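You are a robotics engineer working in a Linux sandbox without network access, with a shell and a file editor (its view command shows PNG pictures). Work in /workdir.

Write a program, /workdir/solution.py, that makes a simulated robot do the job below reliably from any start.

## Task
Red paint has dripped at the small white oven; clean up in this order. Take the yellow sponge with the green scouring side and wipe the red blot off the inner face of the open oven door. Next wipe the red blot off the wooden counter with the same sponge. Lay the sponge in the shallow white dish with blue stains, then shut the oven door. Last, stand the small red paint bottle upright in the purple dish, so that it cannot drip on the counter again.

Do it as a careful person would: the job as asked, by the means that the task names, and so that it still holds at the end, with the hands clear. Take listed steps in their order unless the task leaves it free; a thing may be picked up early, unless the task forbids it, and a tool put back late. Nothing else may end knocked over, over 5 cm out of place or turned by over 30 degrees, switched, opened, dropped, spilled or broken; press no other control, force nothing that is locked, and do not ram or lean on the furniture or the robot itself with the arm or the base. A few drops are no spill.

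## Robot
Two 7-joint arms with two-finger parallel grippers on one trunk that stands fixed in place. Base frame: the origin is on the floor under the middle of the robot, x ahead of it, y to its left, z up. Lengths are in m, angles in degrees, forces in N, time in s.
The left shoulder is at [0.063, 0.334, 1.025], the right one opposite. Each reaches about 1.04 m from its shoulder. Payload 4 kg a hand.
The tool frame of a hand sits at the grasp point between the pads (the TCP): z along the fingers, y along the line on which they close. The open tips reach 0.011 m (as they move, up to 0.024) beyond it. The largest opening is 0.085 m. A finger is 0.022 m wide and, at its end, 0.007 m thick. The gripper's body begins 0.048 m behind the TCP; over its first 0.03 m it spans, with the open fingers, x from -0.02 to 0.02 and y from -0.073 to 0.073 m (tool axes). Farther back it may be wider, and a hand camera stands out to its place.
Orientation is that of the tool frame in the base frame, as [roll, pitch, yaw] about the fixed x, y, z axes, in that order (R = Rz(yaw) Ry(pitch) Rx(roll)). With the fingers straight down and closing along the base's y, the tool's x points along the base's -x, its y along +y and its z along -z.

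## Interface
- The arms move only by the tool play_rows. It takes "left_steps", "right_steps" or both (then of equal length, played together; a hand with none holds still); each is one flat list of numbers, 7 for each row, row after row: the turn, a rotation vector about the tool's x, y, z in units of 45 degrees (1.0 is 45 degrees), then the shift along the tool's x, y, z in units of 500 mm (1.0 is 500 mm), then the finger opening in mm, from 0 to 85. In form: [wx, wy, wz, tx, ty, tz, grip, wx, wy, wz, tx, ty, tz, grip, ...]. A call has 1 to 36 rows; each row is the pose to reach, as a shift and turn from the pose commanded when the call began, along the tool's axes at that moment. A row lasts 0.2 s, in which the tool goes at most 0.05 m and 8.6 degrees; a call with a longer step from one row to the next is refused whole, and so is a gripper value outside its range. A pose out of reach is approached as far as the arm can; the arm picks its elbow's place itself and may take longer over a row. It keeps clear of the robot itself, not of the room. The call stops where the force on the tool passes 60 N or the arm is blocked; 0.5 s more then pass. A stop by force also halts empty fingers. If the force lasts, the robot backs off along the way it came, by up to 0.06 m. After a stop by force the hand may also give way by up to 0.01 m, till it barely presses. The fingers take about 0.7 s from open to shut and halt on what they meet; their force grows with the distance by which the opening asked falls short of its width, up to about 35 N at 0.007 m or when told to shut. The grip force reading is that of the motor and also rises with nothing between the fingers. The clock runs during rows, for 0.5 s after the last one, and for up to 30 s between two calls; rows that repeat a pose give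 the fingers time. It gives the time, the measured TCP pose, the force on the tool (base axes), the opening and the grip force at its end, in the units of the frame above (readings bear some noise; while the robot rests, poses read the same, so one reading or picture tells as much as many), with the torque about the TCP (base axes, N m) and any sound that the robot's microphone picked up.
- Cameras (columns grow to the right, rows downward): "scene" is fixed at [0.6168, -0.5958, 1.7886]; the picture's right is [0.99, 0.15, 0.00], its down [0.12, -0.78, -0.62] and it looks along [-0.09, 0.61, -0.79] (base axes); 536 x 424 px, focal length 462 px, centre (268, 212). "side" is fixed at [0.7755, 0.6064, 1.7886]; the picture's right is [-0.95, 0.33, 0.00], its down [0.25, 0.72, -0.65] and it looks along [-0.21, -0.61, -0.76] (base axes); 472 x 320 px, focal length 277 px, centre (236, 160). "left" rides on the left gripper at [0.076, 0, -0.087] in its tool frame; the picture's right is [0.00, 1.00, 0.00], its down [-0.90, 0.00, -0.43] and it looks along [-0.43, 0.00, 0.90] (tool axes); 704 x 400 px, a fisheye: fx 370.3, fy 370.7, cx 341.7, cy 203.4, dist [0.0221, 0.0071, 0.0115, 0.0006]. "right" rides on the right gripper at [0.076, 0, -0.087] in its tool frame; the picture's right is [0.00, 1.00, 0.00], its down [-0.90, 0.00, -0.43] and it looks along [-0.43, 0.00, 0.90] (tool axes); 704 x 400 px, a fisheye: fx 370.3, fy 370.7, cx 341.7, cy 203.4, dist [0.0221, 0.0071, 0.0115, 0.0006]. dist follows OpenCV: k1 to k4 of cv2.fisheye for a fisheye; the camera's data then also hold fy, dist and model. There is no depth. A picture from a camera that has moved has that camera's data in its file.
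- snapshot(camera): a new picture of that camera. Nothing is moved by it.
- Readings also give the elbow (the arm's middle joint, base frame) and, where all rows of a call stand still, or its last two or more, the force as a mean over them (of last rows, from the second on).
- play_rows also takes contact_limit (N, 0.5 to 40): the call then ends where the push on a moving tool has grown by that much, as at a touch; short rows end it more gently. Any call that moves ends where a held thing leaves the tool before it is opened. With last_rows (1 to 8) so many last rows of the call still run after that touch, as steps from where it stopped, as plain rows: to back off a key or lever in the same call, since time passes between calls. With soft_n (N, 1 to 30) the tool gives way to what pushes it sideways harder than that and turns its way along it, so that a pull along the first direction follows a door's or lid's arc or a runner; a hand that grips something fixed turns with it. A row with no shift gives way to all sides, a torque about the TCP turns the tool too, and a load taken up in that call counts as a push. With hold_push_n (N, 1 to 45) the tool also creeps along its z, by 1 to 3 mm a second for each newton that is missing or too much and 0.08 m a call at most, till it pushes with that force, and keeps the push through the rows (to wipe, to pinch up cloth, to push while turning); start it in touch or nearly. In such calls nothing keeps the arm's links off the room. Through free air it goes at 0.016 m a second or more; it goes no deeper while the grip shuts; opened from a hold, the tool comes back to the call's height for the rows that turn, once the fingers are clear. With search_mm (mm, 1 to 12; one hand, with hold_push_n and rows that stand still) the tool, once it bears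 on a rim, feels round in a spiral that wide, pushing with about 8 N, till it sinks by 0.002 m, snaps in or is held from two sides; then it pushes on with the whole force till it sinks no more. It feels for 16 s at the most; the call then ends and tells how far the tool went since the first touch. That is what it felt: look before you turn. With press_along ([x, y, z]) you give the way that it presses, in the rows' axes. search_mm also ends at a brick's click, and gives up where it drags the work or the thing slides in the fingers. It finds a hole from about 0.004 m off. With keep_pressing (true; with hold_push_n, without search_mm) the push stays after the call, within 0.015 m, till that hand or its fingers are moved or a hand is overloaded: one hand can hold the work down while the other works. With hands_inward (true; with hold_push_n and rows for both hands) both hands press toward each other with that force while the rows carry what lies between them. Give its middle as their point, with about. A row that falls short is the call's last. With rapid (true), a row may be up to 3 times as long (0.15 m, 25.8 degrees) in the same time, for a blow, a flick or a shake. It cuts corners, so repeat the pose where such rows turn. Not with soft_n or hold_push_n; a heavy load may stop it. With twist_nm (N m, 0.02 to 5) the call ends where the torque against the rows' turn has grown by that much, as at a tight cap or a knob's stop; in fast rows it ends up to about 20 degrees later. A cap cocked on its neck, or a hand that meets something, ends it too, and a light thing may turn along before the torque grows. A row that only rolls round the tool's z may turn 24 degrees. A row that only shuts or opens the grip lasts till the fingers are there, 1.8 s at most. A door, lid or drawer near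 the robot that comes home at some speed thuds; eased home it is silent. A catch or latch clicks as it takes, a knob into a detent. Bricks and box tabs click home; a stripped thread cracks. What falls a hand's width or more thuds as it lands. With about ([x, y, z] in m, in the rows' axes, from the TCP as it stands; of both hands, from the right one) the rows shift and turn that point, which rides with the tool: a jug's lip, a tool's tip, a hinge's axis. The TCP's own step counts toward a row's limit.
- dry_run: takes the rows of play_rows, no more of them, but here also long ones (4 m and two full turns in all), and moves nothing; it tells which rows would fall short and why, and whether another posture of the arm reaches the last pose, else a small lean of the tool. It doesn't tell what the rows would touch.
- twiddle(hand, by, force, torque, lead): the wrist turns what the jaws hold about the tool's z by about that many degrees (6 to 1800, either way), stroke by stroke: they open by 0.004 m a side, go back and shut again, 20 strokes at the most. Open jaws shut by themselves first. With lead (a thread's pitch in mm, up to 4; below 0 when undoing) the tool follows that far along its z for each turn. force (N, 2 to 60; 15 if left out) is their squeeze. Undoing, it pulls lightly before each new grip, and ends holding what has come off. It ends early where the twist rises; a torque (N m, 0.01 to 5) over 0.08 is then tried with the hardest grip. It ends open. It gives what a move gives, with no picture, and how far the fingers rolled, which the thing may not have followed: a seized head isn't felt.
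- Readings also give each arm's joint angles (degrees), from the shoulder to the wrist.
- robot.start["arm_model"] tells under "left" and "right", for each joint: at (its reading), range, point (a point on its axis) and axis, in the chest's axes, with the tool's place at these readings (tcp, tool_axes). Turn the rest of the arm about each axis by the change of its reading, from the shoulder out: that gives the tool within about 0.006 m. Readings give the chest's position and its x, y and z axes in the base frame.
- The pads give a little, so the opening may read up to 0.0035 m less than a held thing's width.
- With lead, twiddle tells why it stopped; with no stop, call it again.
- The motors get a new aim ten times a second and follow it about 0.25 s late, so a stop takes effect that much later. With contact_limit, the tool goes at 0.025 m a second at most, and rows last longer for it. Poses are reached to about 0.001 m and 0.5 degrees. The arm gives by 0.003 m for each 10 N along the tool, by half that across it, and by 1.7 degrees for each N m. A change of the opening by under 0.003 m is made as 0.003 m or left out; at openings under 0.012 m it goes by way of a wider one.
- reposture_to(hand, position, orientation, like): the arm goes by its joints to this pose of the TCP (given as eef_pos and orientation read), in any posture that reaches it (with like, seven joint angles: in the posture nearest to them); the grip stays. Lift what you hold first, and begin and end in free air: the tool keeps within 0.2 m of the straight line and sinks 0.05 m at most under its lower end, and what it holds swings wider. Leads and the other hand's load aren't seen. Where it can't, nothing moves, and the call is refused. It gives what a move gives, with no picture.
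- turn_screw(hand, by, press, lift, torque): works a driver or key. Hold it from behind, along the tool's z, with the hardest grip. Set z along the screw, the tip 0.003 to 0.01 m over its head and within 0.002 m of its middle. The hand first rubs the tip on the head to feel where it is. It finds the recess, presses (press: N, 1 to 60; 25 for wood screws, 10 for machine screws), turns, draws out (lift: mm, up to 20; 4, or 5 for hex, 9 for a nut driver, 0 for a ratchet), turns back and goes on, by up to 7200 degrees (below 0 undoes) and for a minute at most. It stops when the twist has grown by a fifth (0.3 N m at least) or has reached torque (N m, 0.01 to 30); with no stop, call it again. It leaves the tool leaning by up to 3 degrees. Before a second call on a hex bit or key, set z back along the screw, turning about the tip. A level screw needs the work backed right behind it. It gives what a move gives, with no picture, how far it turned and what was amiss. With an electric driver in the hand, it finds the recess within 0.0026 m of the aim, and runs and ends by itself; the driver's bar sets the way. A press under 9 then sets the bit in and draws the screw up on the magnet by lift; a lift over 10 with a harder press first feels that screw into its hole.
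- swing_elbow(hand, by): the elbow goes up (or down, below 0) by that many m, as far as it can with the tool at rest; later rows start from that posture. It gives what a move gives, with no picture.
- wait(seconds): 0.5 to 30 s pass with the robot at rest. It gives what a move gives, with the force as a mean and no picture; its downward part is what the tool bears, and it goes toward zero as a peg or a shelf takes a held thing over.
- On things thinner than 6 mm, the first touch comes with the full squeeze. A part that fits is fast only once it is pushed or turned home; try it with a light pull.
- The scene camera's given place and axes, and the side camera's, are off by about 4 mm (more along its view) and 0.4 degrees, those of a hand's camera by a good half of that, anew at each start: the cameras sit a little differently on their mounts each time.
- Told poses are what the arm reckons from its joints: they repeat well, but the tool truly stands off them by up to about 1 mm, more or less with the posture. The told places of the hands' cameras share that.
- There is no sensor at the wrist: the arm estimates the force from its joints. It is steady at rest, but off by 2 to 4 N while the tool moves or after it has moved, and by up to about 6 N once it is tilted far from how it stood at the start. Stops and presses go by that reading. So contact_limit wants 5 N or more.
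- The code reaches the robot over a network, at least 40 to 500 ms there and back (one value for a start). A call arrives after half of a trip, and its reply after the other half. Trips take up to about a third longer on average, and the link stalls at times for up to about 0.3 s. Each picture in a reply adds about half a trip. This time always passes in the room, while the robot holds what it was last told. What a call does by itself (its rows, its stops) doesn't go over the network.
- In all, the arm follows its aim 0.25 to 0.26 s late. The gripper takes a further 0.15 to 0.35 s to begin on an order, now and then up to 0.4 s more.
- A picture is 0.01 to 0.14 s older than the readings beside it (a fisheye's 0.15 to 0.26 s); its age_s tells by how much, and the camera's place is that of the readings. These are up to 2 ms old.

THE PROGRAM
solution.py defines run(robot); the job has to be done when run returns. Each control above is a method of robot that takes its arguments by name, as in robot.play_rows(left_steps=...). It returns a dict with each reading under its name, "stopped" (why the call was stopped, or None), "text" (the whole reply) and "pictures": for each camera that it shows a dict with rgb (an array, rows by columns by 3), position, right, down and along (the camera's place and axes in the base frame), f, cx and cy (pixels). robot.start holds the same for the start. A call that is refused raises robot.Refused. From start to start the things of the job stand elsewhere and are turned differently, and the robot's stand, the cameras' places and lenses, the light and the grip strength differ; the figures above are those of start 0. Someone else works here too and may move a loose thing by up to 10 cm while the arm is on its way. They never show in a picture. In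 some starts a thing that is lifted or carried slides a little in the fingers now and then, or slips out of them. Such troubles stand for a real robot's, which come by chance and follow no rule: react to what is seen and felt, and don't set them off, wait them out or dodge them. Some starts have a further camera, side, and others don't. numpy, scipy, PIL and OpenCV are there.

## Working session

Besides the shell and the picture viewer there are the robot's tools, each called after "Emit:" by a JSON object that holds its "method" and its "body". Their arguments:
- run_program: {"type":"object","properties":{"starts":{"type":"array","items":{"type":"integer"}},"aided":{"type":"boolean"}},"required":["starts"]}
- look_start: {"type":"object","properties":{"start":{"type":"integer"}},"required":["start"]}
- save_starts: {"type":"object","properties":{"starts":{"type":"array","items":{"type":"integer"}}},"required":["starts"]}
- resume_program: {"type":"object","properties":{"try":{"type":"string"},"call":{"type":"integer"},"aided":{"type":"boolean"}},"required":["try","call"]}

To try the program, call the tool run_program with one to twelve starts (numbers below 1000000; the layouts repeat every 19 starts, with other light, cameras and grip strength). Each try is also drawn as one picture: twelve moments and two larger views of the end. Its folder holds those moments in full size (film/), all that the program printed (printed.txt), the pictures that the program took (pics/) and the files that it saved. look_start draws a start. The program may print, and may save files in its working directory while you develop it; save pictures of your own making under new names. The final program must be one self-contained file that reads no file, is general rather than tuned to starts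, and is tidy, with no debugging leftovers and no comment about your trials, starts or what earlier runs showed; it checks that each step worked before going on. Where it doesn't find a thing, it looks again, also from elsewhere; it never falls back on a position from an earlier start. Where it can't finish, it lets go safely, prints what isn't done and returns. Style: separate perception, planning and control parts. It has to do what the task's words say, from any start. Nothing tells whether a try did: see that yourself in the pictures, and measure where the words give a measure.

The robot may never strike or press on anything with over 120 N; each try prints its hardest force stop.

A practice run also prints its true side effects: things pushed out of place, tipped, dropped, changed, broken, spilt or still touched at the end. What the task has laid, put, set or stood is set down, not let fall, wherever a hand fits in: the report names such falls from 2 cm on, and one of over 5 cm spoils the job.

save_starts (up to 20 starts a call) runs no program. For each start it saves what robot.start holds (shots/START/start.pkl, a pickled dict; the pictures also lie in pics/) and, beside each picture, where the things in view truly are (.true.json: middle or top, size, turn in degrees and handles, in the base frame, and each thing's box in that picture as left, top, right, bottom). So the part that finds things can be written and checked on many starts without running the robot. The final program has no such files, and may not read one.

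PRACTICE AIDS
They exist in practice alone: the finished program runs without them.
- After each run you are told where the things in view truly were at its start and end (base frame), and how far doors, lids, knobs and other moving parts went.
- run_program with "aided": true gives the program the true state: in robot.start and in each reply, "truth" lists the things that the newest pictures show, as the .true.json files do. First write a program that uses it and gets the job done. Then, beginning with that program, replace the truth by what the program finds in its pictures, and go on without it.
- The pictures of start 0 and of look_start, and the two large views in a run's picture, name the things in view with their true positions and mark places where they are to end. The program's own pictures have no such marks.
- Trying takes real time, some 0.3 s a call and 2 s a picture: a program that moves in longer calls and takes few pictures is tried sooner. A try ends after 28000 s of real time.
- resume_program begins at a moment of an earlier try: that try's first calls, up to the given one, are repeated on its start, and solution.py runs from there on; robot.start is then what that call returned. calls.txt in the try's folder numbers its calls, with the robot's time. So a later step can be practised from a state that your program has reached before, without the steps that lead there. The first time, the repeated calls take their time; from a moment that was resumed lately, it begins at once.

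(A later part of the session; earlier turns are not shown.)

```bash
cd /workdir && ls -la . src tools runs && cat src/p0.py
```

```text
.:
total 44
drwxr-xr-x  9 agent agent 4096 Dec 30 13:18 .
drwxr-xr-x 22 root  root  4096 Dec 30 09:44 ..
drwxr-xr-x  2 agent agent 4096 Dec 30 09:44 pics
drwxr-xr-x 21 agent agent 4096 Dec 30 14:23 runs
drwxr-xr-x 21 agent agent 4096 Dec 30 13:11 shots
-rw-r--r--  1 agent agent 7549 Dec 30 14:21 solution.py
drwxr-xr-x  2 agent agent 4096 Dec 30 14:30 src
drwxr-xr-x  3 agent agent 4096 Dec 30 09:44 start0
drwxr-xr-x  2 agent agent 4096 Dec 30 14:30 tools
drwxr-xr-x  2 agent agent 4096 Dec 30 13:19 view

runs:
total 84
drwxr-xr-x 21 agent agent 4096 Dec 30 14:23 .
drwxr-xr-x  9 agent agent 4096 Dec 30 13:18 ..
drwxr-xr-x  4 agent agent 4096 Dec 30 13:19 002_start0
drwxr-xr-x  4 agent agent 4096 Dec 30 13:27 003_start8
drwxr-xr-x  4 agent agent 4096 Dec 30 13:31 004_start0
drwxr-xr-x  4 agent agent 4096 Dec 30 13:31 004_start11
drwxr-xr-x  4 agent agent 4096 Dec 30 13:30 004_start5
drwxr-xr-x  4 agent agent 4096 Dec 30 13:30 004_start8
drwxr-xr-x  4 agent agent 4096 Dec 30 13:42 005_start8
drwxr-xr-x  4 agent agent 4096 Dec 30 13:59 006_start8
drwxr-xr-x  4 agent agent 4096 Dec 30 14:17 007_start8
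drwxr-xr-x  4 agent agent 4096 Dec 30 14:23 008_start19
drwxr-xr-x  4 agent agent 4096 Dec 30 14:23 008_start20
drwxr-xr-x  4 agent agent 4096 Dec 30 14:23 008_start21
drwxr-xr-x  4 agent agent 4096 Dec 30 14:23 008_start22
drwxr-xr-x  4 agent agent 4096 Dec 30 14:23 008_start23
drwxr-xr-x  4 agent agent 4096 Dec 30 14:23 008_start24
drwxr-xr-x  4 agent agent 4096 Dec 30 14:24 008_start25
drwxr-xr-x  4 agent agent 4096 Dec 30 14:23 008_start26
drwxr-xr-x  4 agent agent 4096 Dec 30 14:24 008_start27
drwxr-xr-x  4 agent agent 4096 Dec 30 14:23 008_start28

src:
total 72
drwxr-xr-x 2 agent agent  4096 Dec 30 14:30 .
drwxr-xr-x 9 agent agent  4096 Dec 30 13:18 ..
-rw-r--r-- 1 agent agent  6030 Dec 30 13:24 base.py
-rw-r--r-- 1 agent agent   547 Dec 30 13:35 dev.py
-rw-r--r-- 1 agent agent   573 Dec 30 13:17 e1.py
-rw-r--r-- 1 agent agent  1565 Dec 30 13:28 e2.py
-rw-r--r-- 1 agent agent  1332 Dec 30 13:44 e3.py
-rw-r--r-- 1 agent agent  2158 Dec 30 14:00 e4.py
-rw-r--r-- 1 agent agent   972 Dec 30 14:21 e5.py
-rw-r--r-- 1 agent agent  8647 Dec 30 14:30 p0.py
-rw-r--r-- 1 agent agent 18560 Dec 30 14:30 p1.py

tools:
total 20
drwxr-xr-x 2 agent agent 4096 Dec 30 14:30 .
drwxr-xr-x 9 agent agent 4096 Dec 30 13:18 ..
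-rw-r--r-- 1 agent agent 2173 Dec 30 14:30 evalp.py
-rw-r--r-- 1 agent agent 1198 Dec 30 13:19 lib.py
-rw-r--r-- 1 agent agent  819 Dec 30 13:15 montage.py
"""Wipe the paint off the oven door and the counter, put the sponge away, shut the door, stow the bottle.

The right hand works with the sponge and shuts the door; the left hand moves the bottle.
The file has five parts: shapes, perception, planning, control, and the job that ties them together.
Lengths are in metres and angles in degrees, in the robot's base frame.
"""
import itertools
import math
from dataclasses import dataclass, field

import cv2
import numpy as np
from scipy.spatial.transform import Rotation

# ======================================================================================
# Shapes: frames, and the sizes of the things and of the hand
# ======================================================================================

X, Y, Z = np.eye(3)
COUNTER_Z = 0.90


def unit(v):
    return np.asarray(v, float) / np.linalg.norm(v)


def rot(axis, degrees):
    return Rotation.from_rotvec(unit(axis) * math.radians(degrees)).as_matrix()


def tool_axes(heading, lean):
    """Fingers down, tipped forward by `lean` with the camera on top, pointing toward `heading`."""
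    return rot(Z, heading) @ rot(Y, -lean) @ np.diag([1.0, -1.0, -1.0])


def bearing(v):
    return math.degrees(math.atan2(v[1], v[0]))


def wrap(degrees):
    return (degrees + 180) % 360 - 180


def flat_distance(a, b):
    return float(np.hypot(a[0] - b[0], a[1] - b[1]))


class Pose:
    """A rigid frame. `a * b` chains two frames, `a(points)` maps local points outward."""

    def __init__(self, p, R=None):
        self.p = np.array(p, float)
        self.R = np.eye(3) if R is None else np.array(R, float)

    def __mul__(self, other):
        return Pose(self(other.p), self.R @ other.R)

    def __call__(self, points):
        return np.asarray(points, float) @ self.R.T + self.p

    def local(self, points):
        return (np.asarray(points, float) - self.p) @ self.R

    def inverse(self):
        return Pose(-self.R.T @ self.p, self.R.T)

    def shifted(self, offset):
        return Pose(self.p + offset, self.R)

    def steps_to(self, goal, step, turn):
        """Poses up to and including `goal`, at most `step` and `turn` apart."""
        spin = Rotation.from_matrix(self.R.T @ goal.R).as_rotvec()
        count = max(1, math.ceil(max(np.linalg.norm(goal.p - self.p) / step,
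                                     math.degrees(np.linalg.norm(spin)) / turn)))
        return [Pose(self.p + (goal.p - self.p) * share, self.R @ Rotation.from_rotvec(spin * share).as_matrix())
                for share in np.arange(1, count + 1) / count]


def ring(radius, z, count=20):
    angle = np.arange(count) * 2 * np.pi / count
    return np.stack([radius * np.cos(angle), radius * np.sin(angle), np.full(count, z)], 1)


def box_points(low, high, spacing=0.012):
    """Points on the faces of a box."""
    axes = [np.linspace(a, b, max(2, math.ceil((b - a) / spacing) + 1)) for a, b in zip(low, high)]
    grid = np.stack(np.meshgrid(*axes, indexing="ij"), -1).reshape(-1, 3)
    return grid[(np.isclose(grid, low) | np.isclose(grid, high)).any(1)]


def box_distance(points, low, high):
    """Signed distance from points to a box."""
    excess = np.maximum(np.asarray(low) - points, points - np.asarray(high))
    return np.linalg.norm(np.maximum(excess, 0), axis=-1) + np.minimum(excess.max(-1), 0)


def column_distance(sideways, above):
    """Signed distance to an upright column, from the distances to its wall and to its top."""
    return np.hypot(np.maximum(sideways, 0), np.maximum(above, 0)) + np.minimum(np.maximum(sideways, above), 0)


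@dataclass
class Sponge:
    """Its frame sits in the middle of the face it rests on: x along its length, z up."""
    FLAT = (0.090, 0.060, 0.032)
    ON_EDGE = (0.090, 0.032, 0.060)
    ON_END = (0.060, 0.032, 0.090)

    pose: Pose
    size: tuple = FLAT

    @property
    def bounds(self):
        length, width, height = self.size
        return (-length / 2, -width / 2, 0.0), (length / 2, width / 2, height)

    def outline(self):
        return box_points(*self.bounds, spacing=0.02)

    def distance(self, points):
        return box_distance(self.pose.local(points), *self.bounds)


@dataclass
class Bottle:
    """Its frame sits in the middle of its foot, z toward the cap."""
    RADIUS = 0.0175
    HEIGHT = 0.098
    BODY = np.vstack([ring(0.0170, 0.001), ring(0.0170, 0.059)])
    SHOULDER = np.vstack([ring(0.0168, 0.068), ring(0.0110, 0.079)])
    CAP = np.vstack([ring(0.0120, 0.079), ring(0.0120, 0.098)])

    pose: Pose

    @property
    def tilt(self):
        return math.degrees(math.acos(np.clip(self.pose.R[2, 2], -1, 1)))

    @property
    def middle(self):
        return self.pose(Z * self.HEIGHT / 2)

    def outline(self):
        return np.vstack([self.BODY, ring(self.RADIUS, 0.03), self.SHOULDER, self.CAP])

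    def distance(self, points):
        local = self.pose.local(points)
        return column_distance(np.hypot(local[..., 0], local[..., 1]) - self.RADIUS,
                               np.abs(local[..., 2] - self.HEIGHT / 2) - self.HEIGHT / 2)


@dataclass
class Dish:
    RADIUS = 0.0645
    WHITE_HEIGHT = 0.020
    PURPLE_HEIGHT = 0.036
    FLOOR = 0.004

    centre: np.ndarray
    height: float

    def outline(self):
        return self.centre + np.vstack([ring(self.RADIUS, self.height), ring(0.04, 0.0)])

    def distance(self, points):
        local = points - self.centre
        radial = np.hypot(local[..., 0], local[..., 1])
        return column_distance(radial - self.RADIUS, local[..., 2] - self.height)

    def wall_distance(self, points):
        """Like `distance`, but the hollow counts as free."""
        local = points - self.centre
        radial = np.hypot(local[..., 0], local[..., 1])
        inside = self.FLOOR + (self.height - self.FLOOR) * np.clip((radial - 0.043) / 0.018, 0, 1)
        return column_distance(radial - self.RADIUS, local[..., 2] - inside)


@dataclass
class Door:
    """The oven's drop-down door. `hinge` has x into the oven and y along the hinge, to the left."""
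    WIDTH = 0.348
    LENGTH = 0.238
    THICKNESS = 0.012
    HINGE_HEIGHT = 0.022
    OPEN = 82.7
    OVEN = ((0.004, -0.28, -0.03), (0.33, 0.178, 0.25))

    hinge: Pose
    angle: float = OPEN

    def leaf(self, angle=None):
        """Frame in the leaf's middle plane: x from the free edge toward the hinge, z out of the inner face."""
        return self.hinge * Pose(np.zeros(3), rot(Y, 90 - (self.angle if angle is None else angle)))

    @property
    def face(self):
        return self.leaf() * Pose(Z * self.THICKNESS / 2)

    @property
    def bounds(self):
        return (-self.LENGTH, -self.WIDTH / 2, -self.THICKNESS / 2), (0.0, self.WIDTH / 2, self.THICKNESS / 2)

    def covers(self, points, inset=0.0):
        local = self.face.local(points)
        return ((np.abs(local[..., 0] + self.LENGTH / 2) < self.LENGTH / 2 - inset)
                & (np.abs(local[..., 1]) < self.WIDTH / 2 - inset))

    def distance(self, points):
        return box_distance(self.leaf().local(points), *self.bounds)

    def oven_distance(self, points):
        return box_distance(self.hinge.local(points), *self.OVEN)


@dataclass
class Blot:
    """Paint on a surface; `pose` sits in its middle, z out of the surface."""
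    pose: Pose
    area: float
    radius: float


def tip_reach(opening):
    """How far the fingertips stand beyond the tool's origin."""
    return 0.024 - 0.013 * (opening / 0.085) ** 2


def finger_parts(opening):
    """Convex pieces of both fingers, each as points in the tool frame."""
    tip, inner = tip_reach(opening), opening / 2
    knuckle = 0.062 + 0.13 * opening
    sections = [(tip, inner, inner + 0.007, 0.011), (tip - 0.012, inner, inner + 0.014, 0.011),
                (tip - 0.037, inner, inner + 0.017, 0.012), (tip - 0.046, inner - 0.002, inner + 0.028, 0.018),
                (-0.060, 0.002, knuckle, 0.020), (-0.085, 0.0, 0.066, 0.028)]
    parts = []
    for side in (1, -1):
        corners = [np.array([[x * half, side * y, z] for x in (-1, 0, 1) for y in (near, (near + far) / 2, far)])
                   for z, near, far, half in sections]
        parts += [np.vstack([a + (b - a) * share for share in np.linspace(0, 1, 4)])
                  for a, b in zip(corners, corners[1:])]
    return parts


def hand_points(opening):
    """Points on the whole hand, with its camera and the wrist, in the tool frame."""
    wrist = [ring(0.046, z, 12) for z in np.arange(-0.085, -0.32, -0.025)]
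    camera = box_points((0.04, -0.025, -0.125), (0.10, 0.025, -0.075), spacing=0.025)
    return np.vstack(finger_parts(opening) + wrist + [camera])
```

```bash
cd /workdir && cat src/p1.py
```

```text
# ======================================================================================
# Perception: find the things in calibrated pictures by fitting their shapes
# ======================================================================================

WORK_AREA = ((0.40, 1.00), (-0.70, 0.70))


def ramp(value, low, high):
    return np.clip((value - low) / (high - low), 0, 1)


class View:
    """One picture with its camera model and colour maps. `hidden` marks the hand's own fingers."""

    def __init__(self, picture, hand=None, opening=0.085):
        self.position = np.asarray(picture["position"], float)
        self.axes = np.array([picture["right"], picture["down"], picture["along"]], float)
        self.focal = np.array([picture["f"], picture.get("fy", picture["f"])], float)
        self.centre = np.array([picture["cx"], picture["cy"]], float)
        self.distortion = np.asarray(picture["dist"], float) if picture.get("model") == "fisheye" else None
        self.rgb = cv2.GaussianBlur(np.asarray(picture["rgb"], np.float32) / 255, (0, 0), 0.7)
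        self.shape = self.rgb.shape[:2]
        self.log = np.log(self.rgb + 0.03)
        hue, saturation, self.value = cv2.split(cv2.cvtColor(self.rgb, cv2.COLOR_RGB2HSV))

        def tint(middle, half_width, weak, strong, darkest):
            return (ramp(np.abs(wrap(hue - middle)), half_width + 3, half_width - 3)
                    * ramp(saturation, weak, strong) * ramp(self.value, darkest, darkest + 0.04))

        self.red = tint(-3, 13, 0.25, 0.45, 0.14)
        self.green = tint(125, 45, 0.17, 0.27, 0.05)
        self.yellow = tint(50, 11, 0.43, 0.57, 0.12)
        self.purple = tint(295, 35, 0.13, 0.23, 0.08)
        self.blue = tint(220, 22, 0.32, 0.45, 0.08)
        self.pale = ramp(saturation, 0.20, 0.10) * ramp(self.value, 0.25, 0.40)
        self.hidden = np.zeros(self.shape, bool)
        if hand is not None:
            fingers = np.any([self.silhouette(hand(part)) for part in finger_parts(opening)], axis=0)
            self.hidden = grow(fingers, 7)

    def _bend(self, angle):
        return angle * np.polyval(np.r_[self.distortion[::-1], 1.0], angle ** 2)

    def project(self, points):
        local = (np.asarray(points, float) - self.position) @ self.axes.T
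        if self.distortion is None:
            scale = 1 / np.maximum(local[..., 2], 1e-2)
        else:
            radial = np.maximum(np.hypot(local[..., 0], local[..., 1]), 1e-9)
            scale = self._bend(np.minimum(np.arctan2(radial, local[..., 2]), 1.5)) / radial
        return local[..., :2] * scale[..., None] * self.focal + self.centre

    def on_plane(self, pixels, plane):
        """Where the rays of these pixels meet the xy plane of a frame."""
        offset = (np.asarray(pixels, float) - self.centre) / self.focal
        if self.distortion is not None:
            radial = np.maximum(np.linalg.norm(offset, axis=-1, keepdims=True), 1e-9)
            table = np.linspace(0, 1.5, 600)
            offset = offset * np.tan(np.interp(radial, self._bend(table), table)) / radial
        rays = np.concatenate([offset, np.ones(offset.shape[:-1] + (1,))], -1) @ self.axes
        normal = plane.R[:, 2]
        return self.position + rays * ((plane.p - self.position) @ normal / np.minimum(rays @ normal, -1e-3))[..., None]

    def sample(self, image, points, outside=0.0):
        """Values of an image where a two-dimensional array of points shows."""
        pixels = self.project(points).astype(np.float32)
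        return cv2.remap(np.asarray(image, np.float32), pixels[..., 0], pixels[..., 1], cv2.INTER_LINEAR,
                         borderMode=cv2.BORDER_CONSTANT, borderValue=(outside,) * 3)

    def sees(self, points):
        return self.sample(~self.hidden, points) > 0.99

    def silhouette(self, points, window=None):
        """Mask of a convex body, over the picture or over a (left, top, right, bottom) window of it."""
        return fill_hull(self.project(points), window or (0, 0, self.shape[1], self.shape[0]))

    def window(self, points):
        pixels = self.project(points)
        size = self.shape[::-1]
        return (*np.clip(pixels.min(0) - 1, 0, size).astype(int), *np.clip(pixels.max(0) + 2, 0, size).astype(int))


def fill_hull(pixels, window):
    left, top, right, bottom = window
    mask = np.zeros((bottom - top, right - left), np.uint8)
    if mask.size:
        corners = np.round(np.clip(pixels - (left, top), -3000, 3000) * 16).astype(np.int32)
        cv2.fillConvexPoly(mask, cv2.convexHull(corners), 1, cv2.LINE_8, 4)
    return mask > 0


def crop(image, window):
    left, top, right, bottom = window
    return image[top:bottom, left:right]


def disc(radius):
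    return cv2.getStructuringElement(cv2.MORPH_ELLIPSE, (2 * radius + 1, 2 * radius + 1))


def grow(mask, radius):
    return cv2.dilate(mask.astype(np.uint8), disc(radius)) > 0


def level(z):
    return Pose(Z * z)


def grid(plane, x_range, y_range, spacing):
    xs, ys = np.meshgrid(np.arange(*x_range, spacing), np.arange(*y_range, spacing), indexing="ij")
    return plane(np.stack([xs, ys, np.zeros_like(xs)], -1))


def patches(mask, least, join=0):
    """Masks of the connected patches with at least `least` cells, the largest first."""
    count, labels = cv2.connectedComponents(grow(mask, join).astype(np.uint8))
    sizes = np.bincount(labels[mask], minlength=count)
    return [(labels == index) & mask for index in np.argsort(-sizes) if index and sizes[index] >= least]


def climb(score, start, steps, halvings=4):
    """Pattern search for the parameters with the highest score."""
    best, steps = np.array(start, float), np.array(steps, float)
    top = score(best)
    for _ in range(halvings + 1):
        for _ in range(12):
            before = top
            for index, sign in itertools.product(range(len(best)), (1, -1)):
                trial = best.copy()
                trial[index] += sign * steps[index]
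                value = score(trial)
                if value > top:
                    best, top = trial, value
            if top == before:
                break
        steps /= 2
    return best, top


def edge_contrast(view, points, outward, width):
    """For each row of edge points: how much brighter it is on their outer side (0 to 1), and the share in view."""
    bright = view.log[..., 0]
    outer, inner = points + outward * width, points - outward * width
    seen = view.sees(outer) & view.sees(inner)
    step = view.sample(bright, outer) - view.sample(bright, inner)
    return (np.tanh(np.maximum(step, 0) / 0.7) * seen).sum(-1) / np.maximum(seen.sum(-1), 1), seen.mean(-1)


def find_door(view):
    """The open door, from the two sides and the free edge of its dark frame."""
    along, across = np.linspace(-Door.LENGTH + 0.01, -0.03, 12), np.linspace(-0.16, 0.16, 16)
    edges = [(np.stack([along, along * 0 + side * Door.WIDTH / 2, along * 0], 1), side * Y) for side in (1, -1)]
    edges.append((np.stack([across * 0 - Door.LENGTH, across, across * 0], 1), -X))

    def door_at(x, y, yaw):
        return Door(Pose((x, y, COUNTER_Z + Door.HINGE_HEIGHT), rot(Z, yaw)))

    def contrasts(door, width, shifts=np.zeros((1, 3))):
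        face = door.face
        found = [edge_contrast(view, face(points) + shifts[:, None], face.R @ outward, width)
                 for points, outward in edges]
        return np.array([contrast * ramp(share, 0.2, 0.5) for contrast, share in found])

    shifts = grid(level(0), (0.62, 1.02), (-0.6, 0.6), 0.01).reshape(-1, 3)
    rough = []
    for yaw in range(-20, 21, 4):
        scores = contrasts(door_at(0, 0, yaw), 0.009, shifts).mean(0)
        rough.append((scores.max(), (*shifts[scores.argmax()][:2], yaw)))
    params = max(rough)[1]
    for width in (0.005, 0.002):
        params, _ = climb(lambda v: contrasts(door_at(*v), width).mean(), params, (width, width, 1.0))
    door = door_at(*params)
    return door if contrasts(door, 0.004).min() > 0.4 else None


def door_angle(view, door):
    """How far the door stands open, from its left edge, in a view from the left of it."""
    along = np.linspace(-Door.LENGTH + 0.01, -0.05, 16)
    edge = np.stack([along, along * 0 + Door.WIDTH / 2, along * 0 + Door.THICKNESS / 2], 1)
    angles = np.arange(0.0, Door.OPEN + 2, 1.0)
    points = np.array([door.leaf(angle)(edge) for angle in angles])
    outward = np.cross(points[:, -1] - points[:, 0], points[:, 0] - view.position)
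    outward *= np.sign(outward @ door.hinge.R[:, 1])[:, None] / np.linalg.norm(outward, axis=1, keepdims=True)
    contrast, share = edge_contrast(view, points, outward[:, None], 0.005)
    scores = contrast * ramp(share, 0.2, 0.5)
    return float(angles[scores.argmax()]) if scores.max() > 0.4 else None


def oven_mask(view, door):
    return view.silhouette(door.hinge(box_points(*Door.OVEN, spacing=0.05)))


def sponge_fitter(view, cover):
    """A function that rates a guess of the sponge: 1 if it explains all that is green or yellow near it."""
    colour = np.maximum(view.green, view.yellow)
    evidence = np.where(view.hidden | cover, colour * (colour > 0.5), 2 * colour - 1)

    def overlap(sponge):
        points = sponge.pose(box_points(*sponge.bounds, spacing=0.045) * (0.97, 0.97, 1))
        window = view.window(points)
        return float(crop(evidence, window)[view.silhouette(points, window)].sum())

    return overlap, colour


def find_sponge(view, door, dishes=()):
    """The sponge on the counter, on the door or in a dish; part of it may be under the door."""
    no_cover = np.zeros(view.shape, bool)
    under_door = sponge_fitter(view, view.silhouette(door.leaf()(box_points(*door.bounds, spacing=0.03))))
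    in_the_open = sponge_fitter(view, no_cover)
    colour = in_the_open[1] * ~oven_mask(view, door)
    places = grid(level(COUNTER_Z + 0.04), *WORK_AREA, 0.003)
    green = view.sample(view.green, places) > 0.5
    found = []
    for patch in patches(view.sample(colour, places) > 0.5, least=90, join=1)[:6]:
        if patch.sum() > 2000 or not (green[patch].mean() > 0.08 or patch.sum() > 350):
            continue
        seed = places[patch].mean(0)
        ground = level(COUNTER_Z + 0.007 * any(flat_distance(seed, dish.centre) < 0.04 for dish in dishes))
        supports = [(ground, under_door[0])] if not door.covers(seed, 0.03) else []
        if door.covers(seed, -0.01) and door.angle > 60:
            supports.append((door.face, in_the_open[0]))
        fits = []
        for (plane, overlap), size in itertools.product(supports, (Sponge.FLAT, Sponge.ON_EDGE, Sponge.ON_END)):
            start = plane.local(view.on_plane(view.project(seed), plane * level(size[2] * 0.8)))

            def sponge_at(v, plane=plane, size=size):
                return Sponge(plane * Pose((v[0], v[1], 0), rot(Z, v[2])), size)

            def score(v, overlap=overlap, sponge_at=sponge_at):
                return overlap(sponge_at(v))

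            rough = max((climb(score, (start[0], start[1], yaw), (0.01, 0.01, 8), 1) for yaw in range(0, 180, 45)),
                        key=lambda fit: fit[1])
            params, top = climb(score, rough[0], (0.003, 0.003, 3), 3)
            fits.append((top * (1.0 if size == Sponge.FLAT else 0.96), sponge_at(params)))
        if fits:
            top, sponge = max(fits, key=lambda fit: fit[0])
            mask = view.silhouette(sponge.pose(sponge.outline()))
            quality = top / max((colour * grow(mask, 12)).sum(), 0.35 * mask.sum(), 1)
            found.append((quality + 0.5 * min(green[patch].mean(), 0.4), quality, sponge))
    found = [entry for entry in found if entry[1] > 0.6]
    return max(found, key=lambda entry: entry[0])[2] if found else None


def bottle_overlap(view, bottle):
    """How well a guess of the bottle matches the picture: red body and shoulder, pale cap."""
    body, shoulder, cap = (bottle.pose(part) for part in (Bottle.BODY, Bottle.SHOULDER, Bottle.CAP))
    window = view.window(np.vstack([body, cap]))
    seen, red, pale = (crop(image, window) for image in (~view.hidden, view.red, view.pale))
    on_body, on_shoulder, on_cap = (view.silhouette(part, window) for part in (body, shoulder, cap))
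    if bottle.pose.local(view.position)[2] > Bottle.HEIGHT:
        on_shoulder &= ~on_cap
        on_body &= ~(on_cap | on_shoulder)
    else:
        on_shoulder &= ~on_body
        on_cap &= ~(on_body | on_shoulder)
    total = ((1.25 * red - 0.25)[on_body & seen].sum() + (2.5 * red - 1.0)[on_shoulder & seen].sum()
             + (0.9 * pale - 0.3 - red)[on_cap & seen].sum())
    return float(total), int(((on_body | on_shoulder | on_cap) & seen).sum())


def bottle_match(views, bottle):
    """Matching area, in square centimetres at the bottle, summed over the views."""
    return sum(bottle_overlap(view, bottle)[0] * (100 * np.linalg.norm(bottle.middle - view.position) / view.focal[0]) ** 2
               for view in views)


def find_bottle(views, door, dishes=()):
    """The red bottle, upright or lying. The first view proposes places and all views judge them."""
    view = views[0]
    places = grid(level(COUNTER_Z + 0.04), *WORK_AREA, 0.002)
    red = view.sample(view.red * ~oven_mask(view, door) * ~view.hidden, places) > 0.6
    found = []
    for patch in patches(red, least=25, join=6)[:5]:
        seed = places[patch].mean(0)
        ground = COUNTER_Z + Dish.FLOOR * any(flat_distance(seed, dish.centre) < 0.04 for dish in dishes)

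        def upright(v, ground=ground):
            return Bottle(Pose((v[0], v[1], ground)))

        def lying(v, ground=ground):
            axes = rot(Z, v[2]) @ rot(Y, 90)
            return Bottle(Pose((v[0], v[1], ground + Bottle.RADIUS) - axes[:, 2] * 0.038, axes))

        def spot(z, seed=seed):
            return view.on_plane(view.project(seed), level(COUNTER_Z + z))[:2]

        guesses = [(upright, spot(z), (0.006, 0.006)) for z in (0.02, 0.045, 0.07)]
        guesses += [(lying, (*spot(0.02), yaw), (0.006, 0.006, 12)) for yaw in range(0, 360, 60)]
        rough = [(*climb(lambda v: bottle_match(views, model(v)), start, steps, 1), model, steps)
                 for model, start, steps in guesses]
        params, _, model, steps = max(rough, key=lambda fit: fit[1])
        params, _ = climb(lambda v: bottle_match(views, model(v)), params, np.array(steps) / 3, 3)
        bottle = model(params)
        shares = [total / area for total, area in (bottle_overlap(v, bottle) for v in views) if area > 60]
        if shares and np.mean(shares) > 0.22:
            found.append((bottle_match(views, bottle), bottle))
    return max(found, key=lambda entry: entry[0])[1] if found else None


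def rim_response(view, places, spacing, cover):
    """For each place: how much of a circle of a dish's radius round it follows edges in the picture."""
    image = view.sample(view.log, places)
    seen = ~grow(view.sample(~(view.hidden | cover), places) < 0.99, 2)
    dx, dy = (cv2.Sobel(image, cv2.CV_32F, *order, ksize=3, scale=1 / 8) for order in ((0, 1), (1, 0)))
    cos2, sin2 = (dx * dx - dy * dy).sum(-1), (2 * dx * dy).sum(-1)
    weight = seen / (np.hypot(cos2, sin2) + 0.03 ** 2)
    reach = int(Dish.RADIUS / spacing) + 4
    kx, ky = np.mgrid[-reach:reach + 1, -reach:reach + 1] * spacing
    band = np.exp(-0.5 * ((np.hypot(kx, ky) - Dish.RADIUS) / 0.0015) ** 2)
    band, angle = band / band.sum(), np.arctan2(ky, kx)

    def convolve(values, kernel):
        return cv2.filter2D(values.astype(np.float32), -1, kernel.astype(np.float32), borderType=cv2.BORDER_CONSTANT)

    response = convolve(cos2 * weight, band * np.cos(2 * angle)) + convolve(sin2 * weight, band * np.sin(2 * angle))
    return response / np.maximum(convolve(seen, band), 0.5)


def find_dish(view, height, near=None, cover=None):
    """The white or the purple dish, by its rim and its colour. With `near`, only the rim close to there counts."""
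    spacing = 0.0015
    area = WORK_AREA if near is None else [(value - 0.11, value + 0.11) for value in near[:2]]
    places = grid(level(COUNTER_Z + height - 0.001), *area, spacing)
    score = rim_response(view, places, spacing, np.zeros(view.shape, bool) if cover is None else cover)

    def share_inside(values):
        return cv2.blur(view.sample(values * ~view.hidden, places), (50, 50))

    if near is not None:
        score *= np.hypot(places[..., 0] - near[0], places[..., 1] - near[1]) < 0.03
    elif height == Dish.PURPLE_HEIGHT:
        score *= ramp(share_inside(view.purple), 0.15, 0.4)
    else:
        coolness = view.log[..., 2] - view.log[..., 0]
        stains = (coolness - cv2.blur(coolness, (31, 31)) > 0.05) & (coolness > -0.05) & (view.value > 0.2)
        score *= ramp(share_inside(stains), 0.005, 0.04) * ramp(share_inside(view.purple + view.blue), 0.5, 0.3)
    best = np.unravel_index(score.argmax(), score.shape)
    return Dish(np.r_[places[best][:2], COUNTER_Z], height) if score[best] > 0.35 else None


def find_blot(view, surface, allowed):
    """The largest red patch on a surface; `allowed` tells which points belong to it."""
    spacing = 0.001
    corners = surface.local(np.array([[x, y, surface.p[2]] for x in WORK_AREA[0] for y in WORK_AREA[1]]))
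    places = grid(surface, *zip(corners.min(0)[:2], corners.max(0)[:2]), spacing)
    red = (view.sample(view.red * ~view.hidden, places) > 0.3) & allowed(places)
    found = []
    for patch in patches(red, least=60, join=4):
        cells = np.argwhere(patch).astype(np.float32)
        middle, radius = cv2.minEnclosingCircle(cells)
        hue_gap = np.median(view.sample(view.log[..., 2] - view.log[..., 1], places)[patch])
        if radius * spacing < 0.045 and abs(hue_gap) < 0.2:
            area = cv2.contourArea(cv2.convexHull(cells)) * spacing ** 2
            found.append(Blot(Pose(places[round(middle[0]), round(middle[1])], surface.R), area, radius * spacing))
    return found


def find_clutter(view, spacing=0.004):
    """Distance map to the other tall things, which are dark or blue: (origin, spacing, distances)."""
    places = grid(level(COUNTER_Z + 0.10), *WORK_AREA, spacing)
    seen = view.sees(places)
    brightness = view.sample(view.value, places)
    dark = (brightness < 0.55 * np.percentile(brightness[seen], 70)) & seen
    grey = view.sample(np.ptp(view.rgb, axis=-1) / (view.value + 0.02), places) < 0.22
    tall = (dark & grey) | ((view.sample(view.blue, places) > 0.5) & seen)
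    tall = cv2.morphologyEx(tall.astype(np.uint8), cv2.MORPH_CLOSE, disc(2))
    return places, cv2.morphologyEx(tall, cv2.MORPH_OPEN, disc(4)) > 0
```

```bash
cd /workdir && cat src/base.py src/dev.py tools/evalp.py tools/lib.py
```

```text
import math
import pickle
import numpy as np
import cv2
from scipy.spatial.transform import Rotation as Rot


def unit(v):
    v = np.asarray(v, float)
    return v / np.linalg.norm(v)


def rot(axis, deg):
    return Rot.from_rotvec(unit(axis) * math.radians(deg)).as_matrix()


X, Y, Z = np.eye(3)
DOWN = np.diag([1.0, -1.0, -1.0])


def tool(yaw=0.0, lean=0.0):
    """Fingers down, leaning forward (away from the robot) by `lean`, then turned about z."""
    return rot(Z, yaw) @ rot(Y, -lean) @ DOWN


class Camera:
    def __init__(self, pic):
        self.rgb = np.asarray(pic["rgb"])
        self.pos = np.asarray(pic["position"], float)
        self.R = np.array([pic["right"], pic["down"], pic["along"]], float)
        self.f = np.array([pic["f"], pic.get("fy", pic["f"])], float)
        self.c = np.array([pic["cx"], pic["cy"]], float)
        self.fisheye = pic.get("model") == "fisheye"
        self.dist = np.asarray(pic.get("dist", np.zeros(4)), float)

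    def _bend(self, t):
        k = self.dist
        t2 = t * t
        return t * (1 + t2 * (k[0] + t2 * (k[1] + t2 * (k[2] + t2 * k[3]))))

    def project(self, pts):
        q = (np.asarray(pts, float) - self.pos) @ self.R.T
        if self.fisheye:
            r = np.maximum(np.hypot(q[..., 0], q[..., 1]), 1e-9)
            scale = self._bend(np.arctan2(r, q[..., 2])) / r
        else:
            scale = 1 / np.maximum(q[..., 2], 1e-6)
        return q[..., :2] * scale[..., None] * self.f + self.c

    def rays(self, px):
        m = (np.asarray(px, float) - self.c) / self.f
        if self.fisheye:
            r = np.maximum(np.hypot(m[..., 0], m[..., 1]), 1e-9)
            table = np.linspace(0, 1.5, 600)
            t = np.interp(r, self._bend(table), table)
            d = np.concatenate([m * (np.sin(t) / r)[..., None], np.cos(t)[..., None]], -1)
        else:
            d = np.concatenate([m, np.ones(m.shape[:-1] + (1,))], -1)
            d /= np.linalg.norm(d, axis=-1, keepdims=True)
        return d @ self.R

    def on_plane(self, px, point, normal=Z):
        if np.isscalar(point):
            point = Z * point
        d = self.rays(px)
        t = ((point - self.pos) @ normal) / (d @ normal)
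        return self.pos + d * t[..., None]


class Arm:
    def __init__(self, robot, name):
        self.robot, self.name = robot, name
        self.grip = 85.0
        self.read(robot.start)
        self.cmd = (self.pos.copy(), self.R.copy())

    def read(self, r):
        n = self.name
        self.reply = r
        self.pos = np.array(r[n + "_eef_pos"], float)
        self.R = Rot.from_euler("xyz", r[n + "_orientation"], degrees=True).as_matrix()
        self.force = np.array(r[n + "_contact_force"], float)
        self.gap = r[n + "_finger_gap"]
        self.joints = r[n + "_joint angles"]

    def rows(self, poses):
        p0, R0 = self.pos, self.R
        out = []
        for p, R, g in poses:
            out += list(Rot.from_matrix(R0.T @ R).as_rotvec(degrees=True) / 45) + list(R0.T @ (p - p0) / 0.5) + [g]
        return [float(v) for v in out]

    def path(self, way, step=0.04, turn=7.5):
        p0, R0 = self.pos, self.R
        out = []
        for p, R in way:
            p = np.asarray(p, float)
            w = Rot.from_matrix(R0.T @ R).as_rotvec()
            n = max(1, math.ceil(max(np.linalg.norm(p - p0) / step, math.degrees(np.linalg.norm(w)) / turn)))
            for k in range(1, n + 1):
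                out.append((p0 + (p - p0) * k / n, R0 @ Rot.from_rotvec(w * k / n).as_matrix(), self.grip))
            p0, R0 = p, R
        return out

    def follow(self, way, step=0.04, turn=7.5, grip=None, hold=0, **kw):
        if grip is not None:
            self.grip = grip
        poses = self.path(way, step, turn)
        poses += poses[-1:] * hold
        for i in range(0, len(poses), 36):
            r = self.robot.play_rows(**{self.name + "_steps": self.rows(poses[i:i + 36])}, **kw)
            self.read(r)
            if r["stopped"]:
                break
        return r

    def go(self, p, R=None, **kw):
        return self.follow([(p, self.R if R is None else R)], **kw)

    def snap(self, cam=None):
        cam = cam or self.name
        r = self.robot.snapshot(camera=cam)
        return r["pictures"][cam]

    def show(self, tag=""):
        r = self.reply
        print(tag, "t", r["t"], "pos", self.pos.round(4), "ori", r[self.name + "_orientation"], "F", self.force, "gap", self.gap,
              "gf", r[self.name + "_gripper_force"], "q", self.joints, "stop", r["stopped"])


class Kin:
    def __init__(self, start, name):
        m = start["arm_model"][name]
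        chest, axes = np.array(start["chest position"]), np.array(start["chest axes"])
        self.at = np.array(m["at"])
        self.range = np.array(m["range"])
        self.point = chest + np.array(m["point"]) @ axes
        self.axis = np.array([unit(a) for a in m["axis"]]) @ axes
        self.tcp = chest + np.array(m["tcp"]) @ axes
        self.R0 = (np.array(m["tool_axes"]) @ axes).T

    def fk(self, q):
        turns = Rot.from_rotvec(self.axis * np.radians(q - self.at)[:, None]).as_matrix()
        R, t = np.eye(3), np.zeros(3)
        pts, axes = np.empty((7, 3)), np.empty((7, 3))
        for i in range(7):
            pts[i], axes[i] = R @ self.point[i] + t, R @ self.axis[i]
            R = R @ turns[i]
            t = pts[i] - R @ self.point[i]
        return R @ self.tcp + t, R @ self.R0, pts, axes

    def ik(self, p, R, q, margin=3):
        q = np.array(q, float)
        for _ in range(80):
            pos, Rn, pts, axes = self.fk(q)
            e = np.r_[p - pos, 0.3 * Rot.from_matrix(R @ Rn.T).as_rotvec()]
            if np.linalg.norm(e) < 5e-4:
                return q
            J = np.vstack([np.cross(axes, pos - pts).T, 0.3 * axes.T])
            dq = np.degrees(J.T @ np.linalg.solve(J @ J.T + 1e-3 * np.eye(6), e))
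            q = np.clip(q + dq * min(1, 20 / np.abs(dq).max()), self.range[:, 0] + margin, self.range[:, 1] - margin)
        return None
def tru(robot, name, cam="scene"):
    t = robot.snapshot(camera=cam)["truth"]
    for x in t:
        if x["name"] == name:
            return x

def syaw(s):
    c = np.array(s["corners"])[:, :2]
    e = [c[1] - c[0], c[2] - c[1]]
    e = max(e, key=np.linalg.norm)
    return (math.degrees(math.atan2(e[1], e[0])) + 90) % 180 - 90

def ori(R): return [float(v) for v in Rot.from_matrix(R).as_euler("xyz", degrees=True)]

def extra(r):
    print("   ", [l for l in r["text"].split("\n") if not l.startswith(("left_", "right_", "chest", "t:"))])
import sys,time; sys.path.insert(0,'/workdir/tools')
import pickle,glob,json
from lib import truth,save,montage
exec(open('/workdir/src/p0.py').read()+open('/workdir/src/p1.py').read())
def mk(e):
    if e['cam'] in('left','right'):
        p,R,g=e[e['cam']]; return View(e['pic'],Pose(p,R),g)
    return View(e['pic'])
def syaw(s):
    c=np.array(s["corners"])[:,:2]; e=max([c[1]-c[0],c[2]-c[1]],key=np.linalg.norm); return bearing(e)
mm=lambda a,b:'None' if a is None else '(%.0f,%.0f)'%tuple((np.array(a[:2])-b[:2])*1000)
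if __name__=='__main__':
  ims=[]
  for f in sorted(glob.glob('/workdir/runs/008_*/data.pkl')):
    s=int(f.split('start')[1].split('/')[0]); T=truth(s%19); d=pickle.load(open(f,'rb')); L,R,S,RS,LB=map(mk,d); t0=time.time()
    door=find_door(R); dc=T['clay oven door']; out=[s,'door',mm(door.hinge.p,[dc['pivot'][0],dc['centre'][1]]),round(bearing(door.hinge.R[:,0]),1)]
    for v in (R,RS,L):
        sp=find_sponge(v,door); out+=['sp',mm(sp and sp.pose.p,T['sponge']['centre']),sp and round((bearing(sp.pose.R[:,0])-syaw(T['sponge'])+90)%180-90),sp and sp.size[2]]
    out.append('\n   ')
    for vs in ([L,R,S],[LB],[LB,S]):
        b=find_bottle(vs,door); out+=['bo',mm(b and b.pose.p,T['separated paint bottle']['centre']),b and round(b.tilt)]
    for v in (R,L,S):
        w=find_dish(v,Dish.WHITE_HEIGHT); p=find_dish(v,Dish.PURPLE_HEIGHT); out+=['w',mm(w and w.centre,T['mixing dish']['centre']),'p',mm(p and p.centre,T['bead sorting dish']['centre'])]
    out.append('\n   ')
    for v in (R,):
        out+=[[(b.pose.p.round(3).tolist(),round(b.area*1e4,1),round(b.radius,3)) for b in find_blot(v,door.face,lambda p:door.covers(p,0.01))]]
        out+=[[(b.pose.p.round(3).tolist(),round(b.area*1e4,1),round(b.radius,3)) for b in find_blot(v,level(0.9),lambda p:~door.covers(p,-0.01))]]
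    print(*out,round(time.time()-t0))
    pl,tall=find_clutter(L); im=L.sample(L.rgb,pl); im[tall]=im[tall]*0.5+[0.5,0,0]; im[~L.sees(pl)]*=0.3; ims.append((im[::-1,::-1]*255).astype(np.uint8))
  for v in (L,RS):
    im=v.rgb.copy(); im[v.hidden]=im[v.hidden]*0.7+[0.3,0,0]; ims.append((im*255).astype(np.uint8))
  save('a',montage(ims,3,(525,230)))
import sys,json,glob,pickle
sys.path.insert(0,'/workdir/src'); sys.path.insert(0,'/workdir/tools')
from base import *
from montage import montage
def loadpic(path):
    d=json.load(open(path[:-4]+'.json')); d['rgb']=cv2.imread(path)[...,::-1].copy(); return d
def load(path): return Camera(loadpic(path))
def ortho(cam,z,xr,yr,res=0.001,normal=None,point=None):
    xs=np.arange(xr[1],xr[0],-res); ys=np.arange(yr[1],yr[0],-res)
    P=np.zeros((len(xs),len(ys),3)); P[...,0]=xs[:,None]; P[...,1]=ys[None]; P[...,2]=z(P) if callable(z) else z
    uv=cam.project(P).astype(np.float32)
    return cv2.remap(cam.rgb,uv[...,0],uv[...,1],cv2.INTER_LINEAR)
def tri(obs):
    A=np.zeros((3,3));b=np.zeros(3)
    for cam,px in obs:
        d=cam.rays(np.array(px,float)); M=np.eye(3)-np.outer(d,d); A+=M;b+=M@cam.pos
    p=np.linalg.solve(A,b)
    return p.round(4),[round(float(np.linalg.norm(cam.project(p)-px)),1) for cam,px in obs]
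def truth(s):
    th={}
    for f in sorted(glob.glob(f'/workdir/shots/{s}/pics/*.true.json')):
        for t in json.load(open(f))['things']: th[t['name']]=t
    return th
def save(name,rgb): cv2.imwrite('/workdir/view/'+name+'.png',np.ascontiguousarray(rgb[...,::-1]))
```

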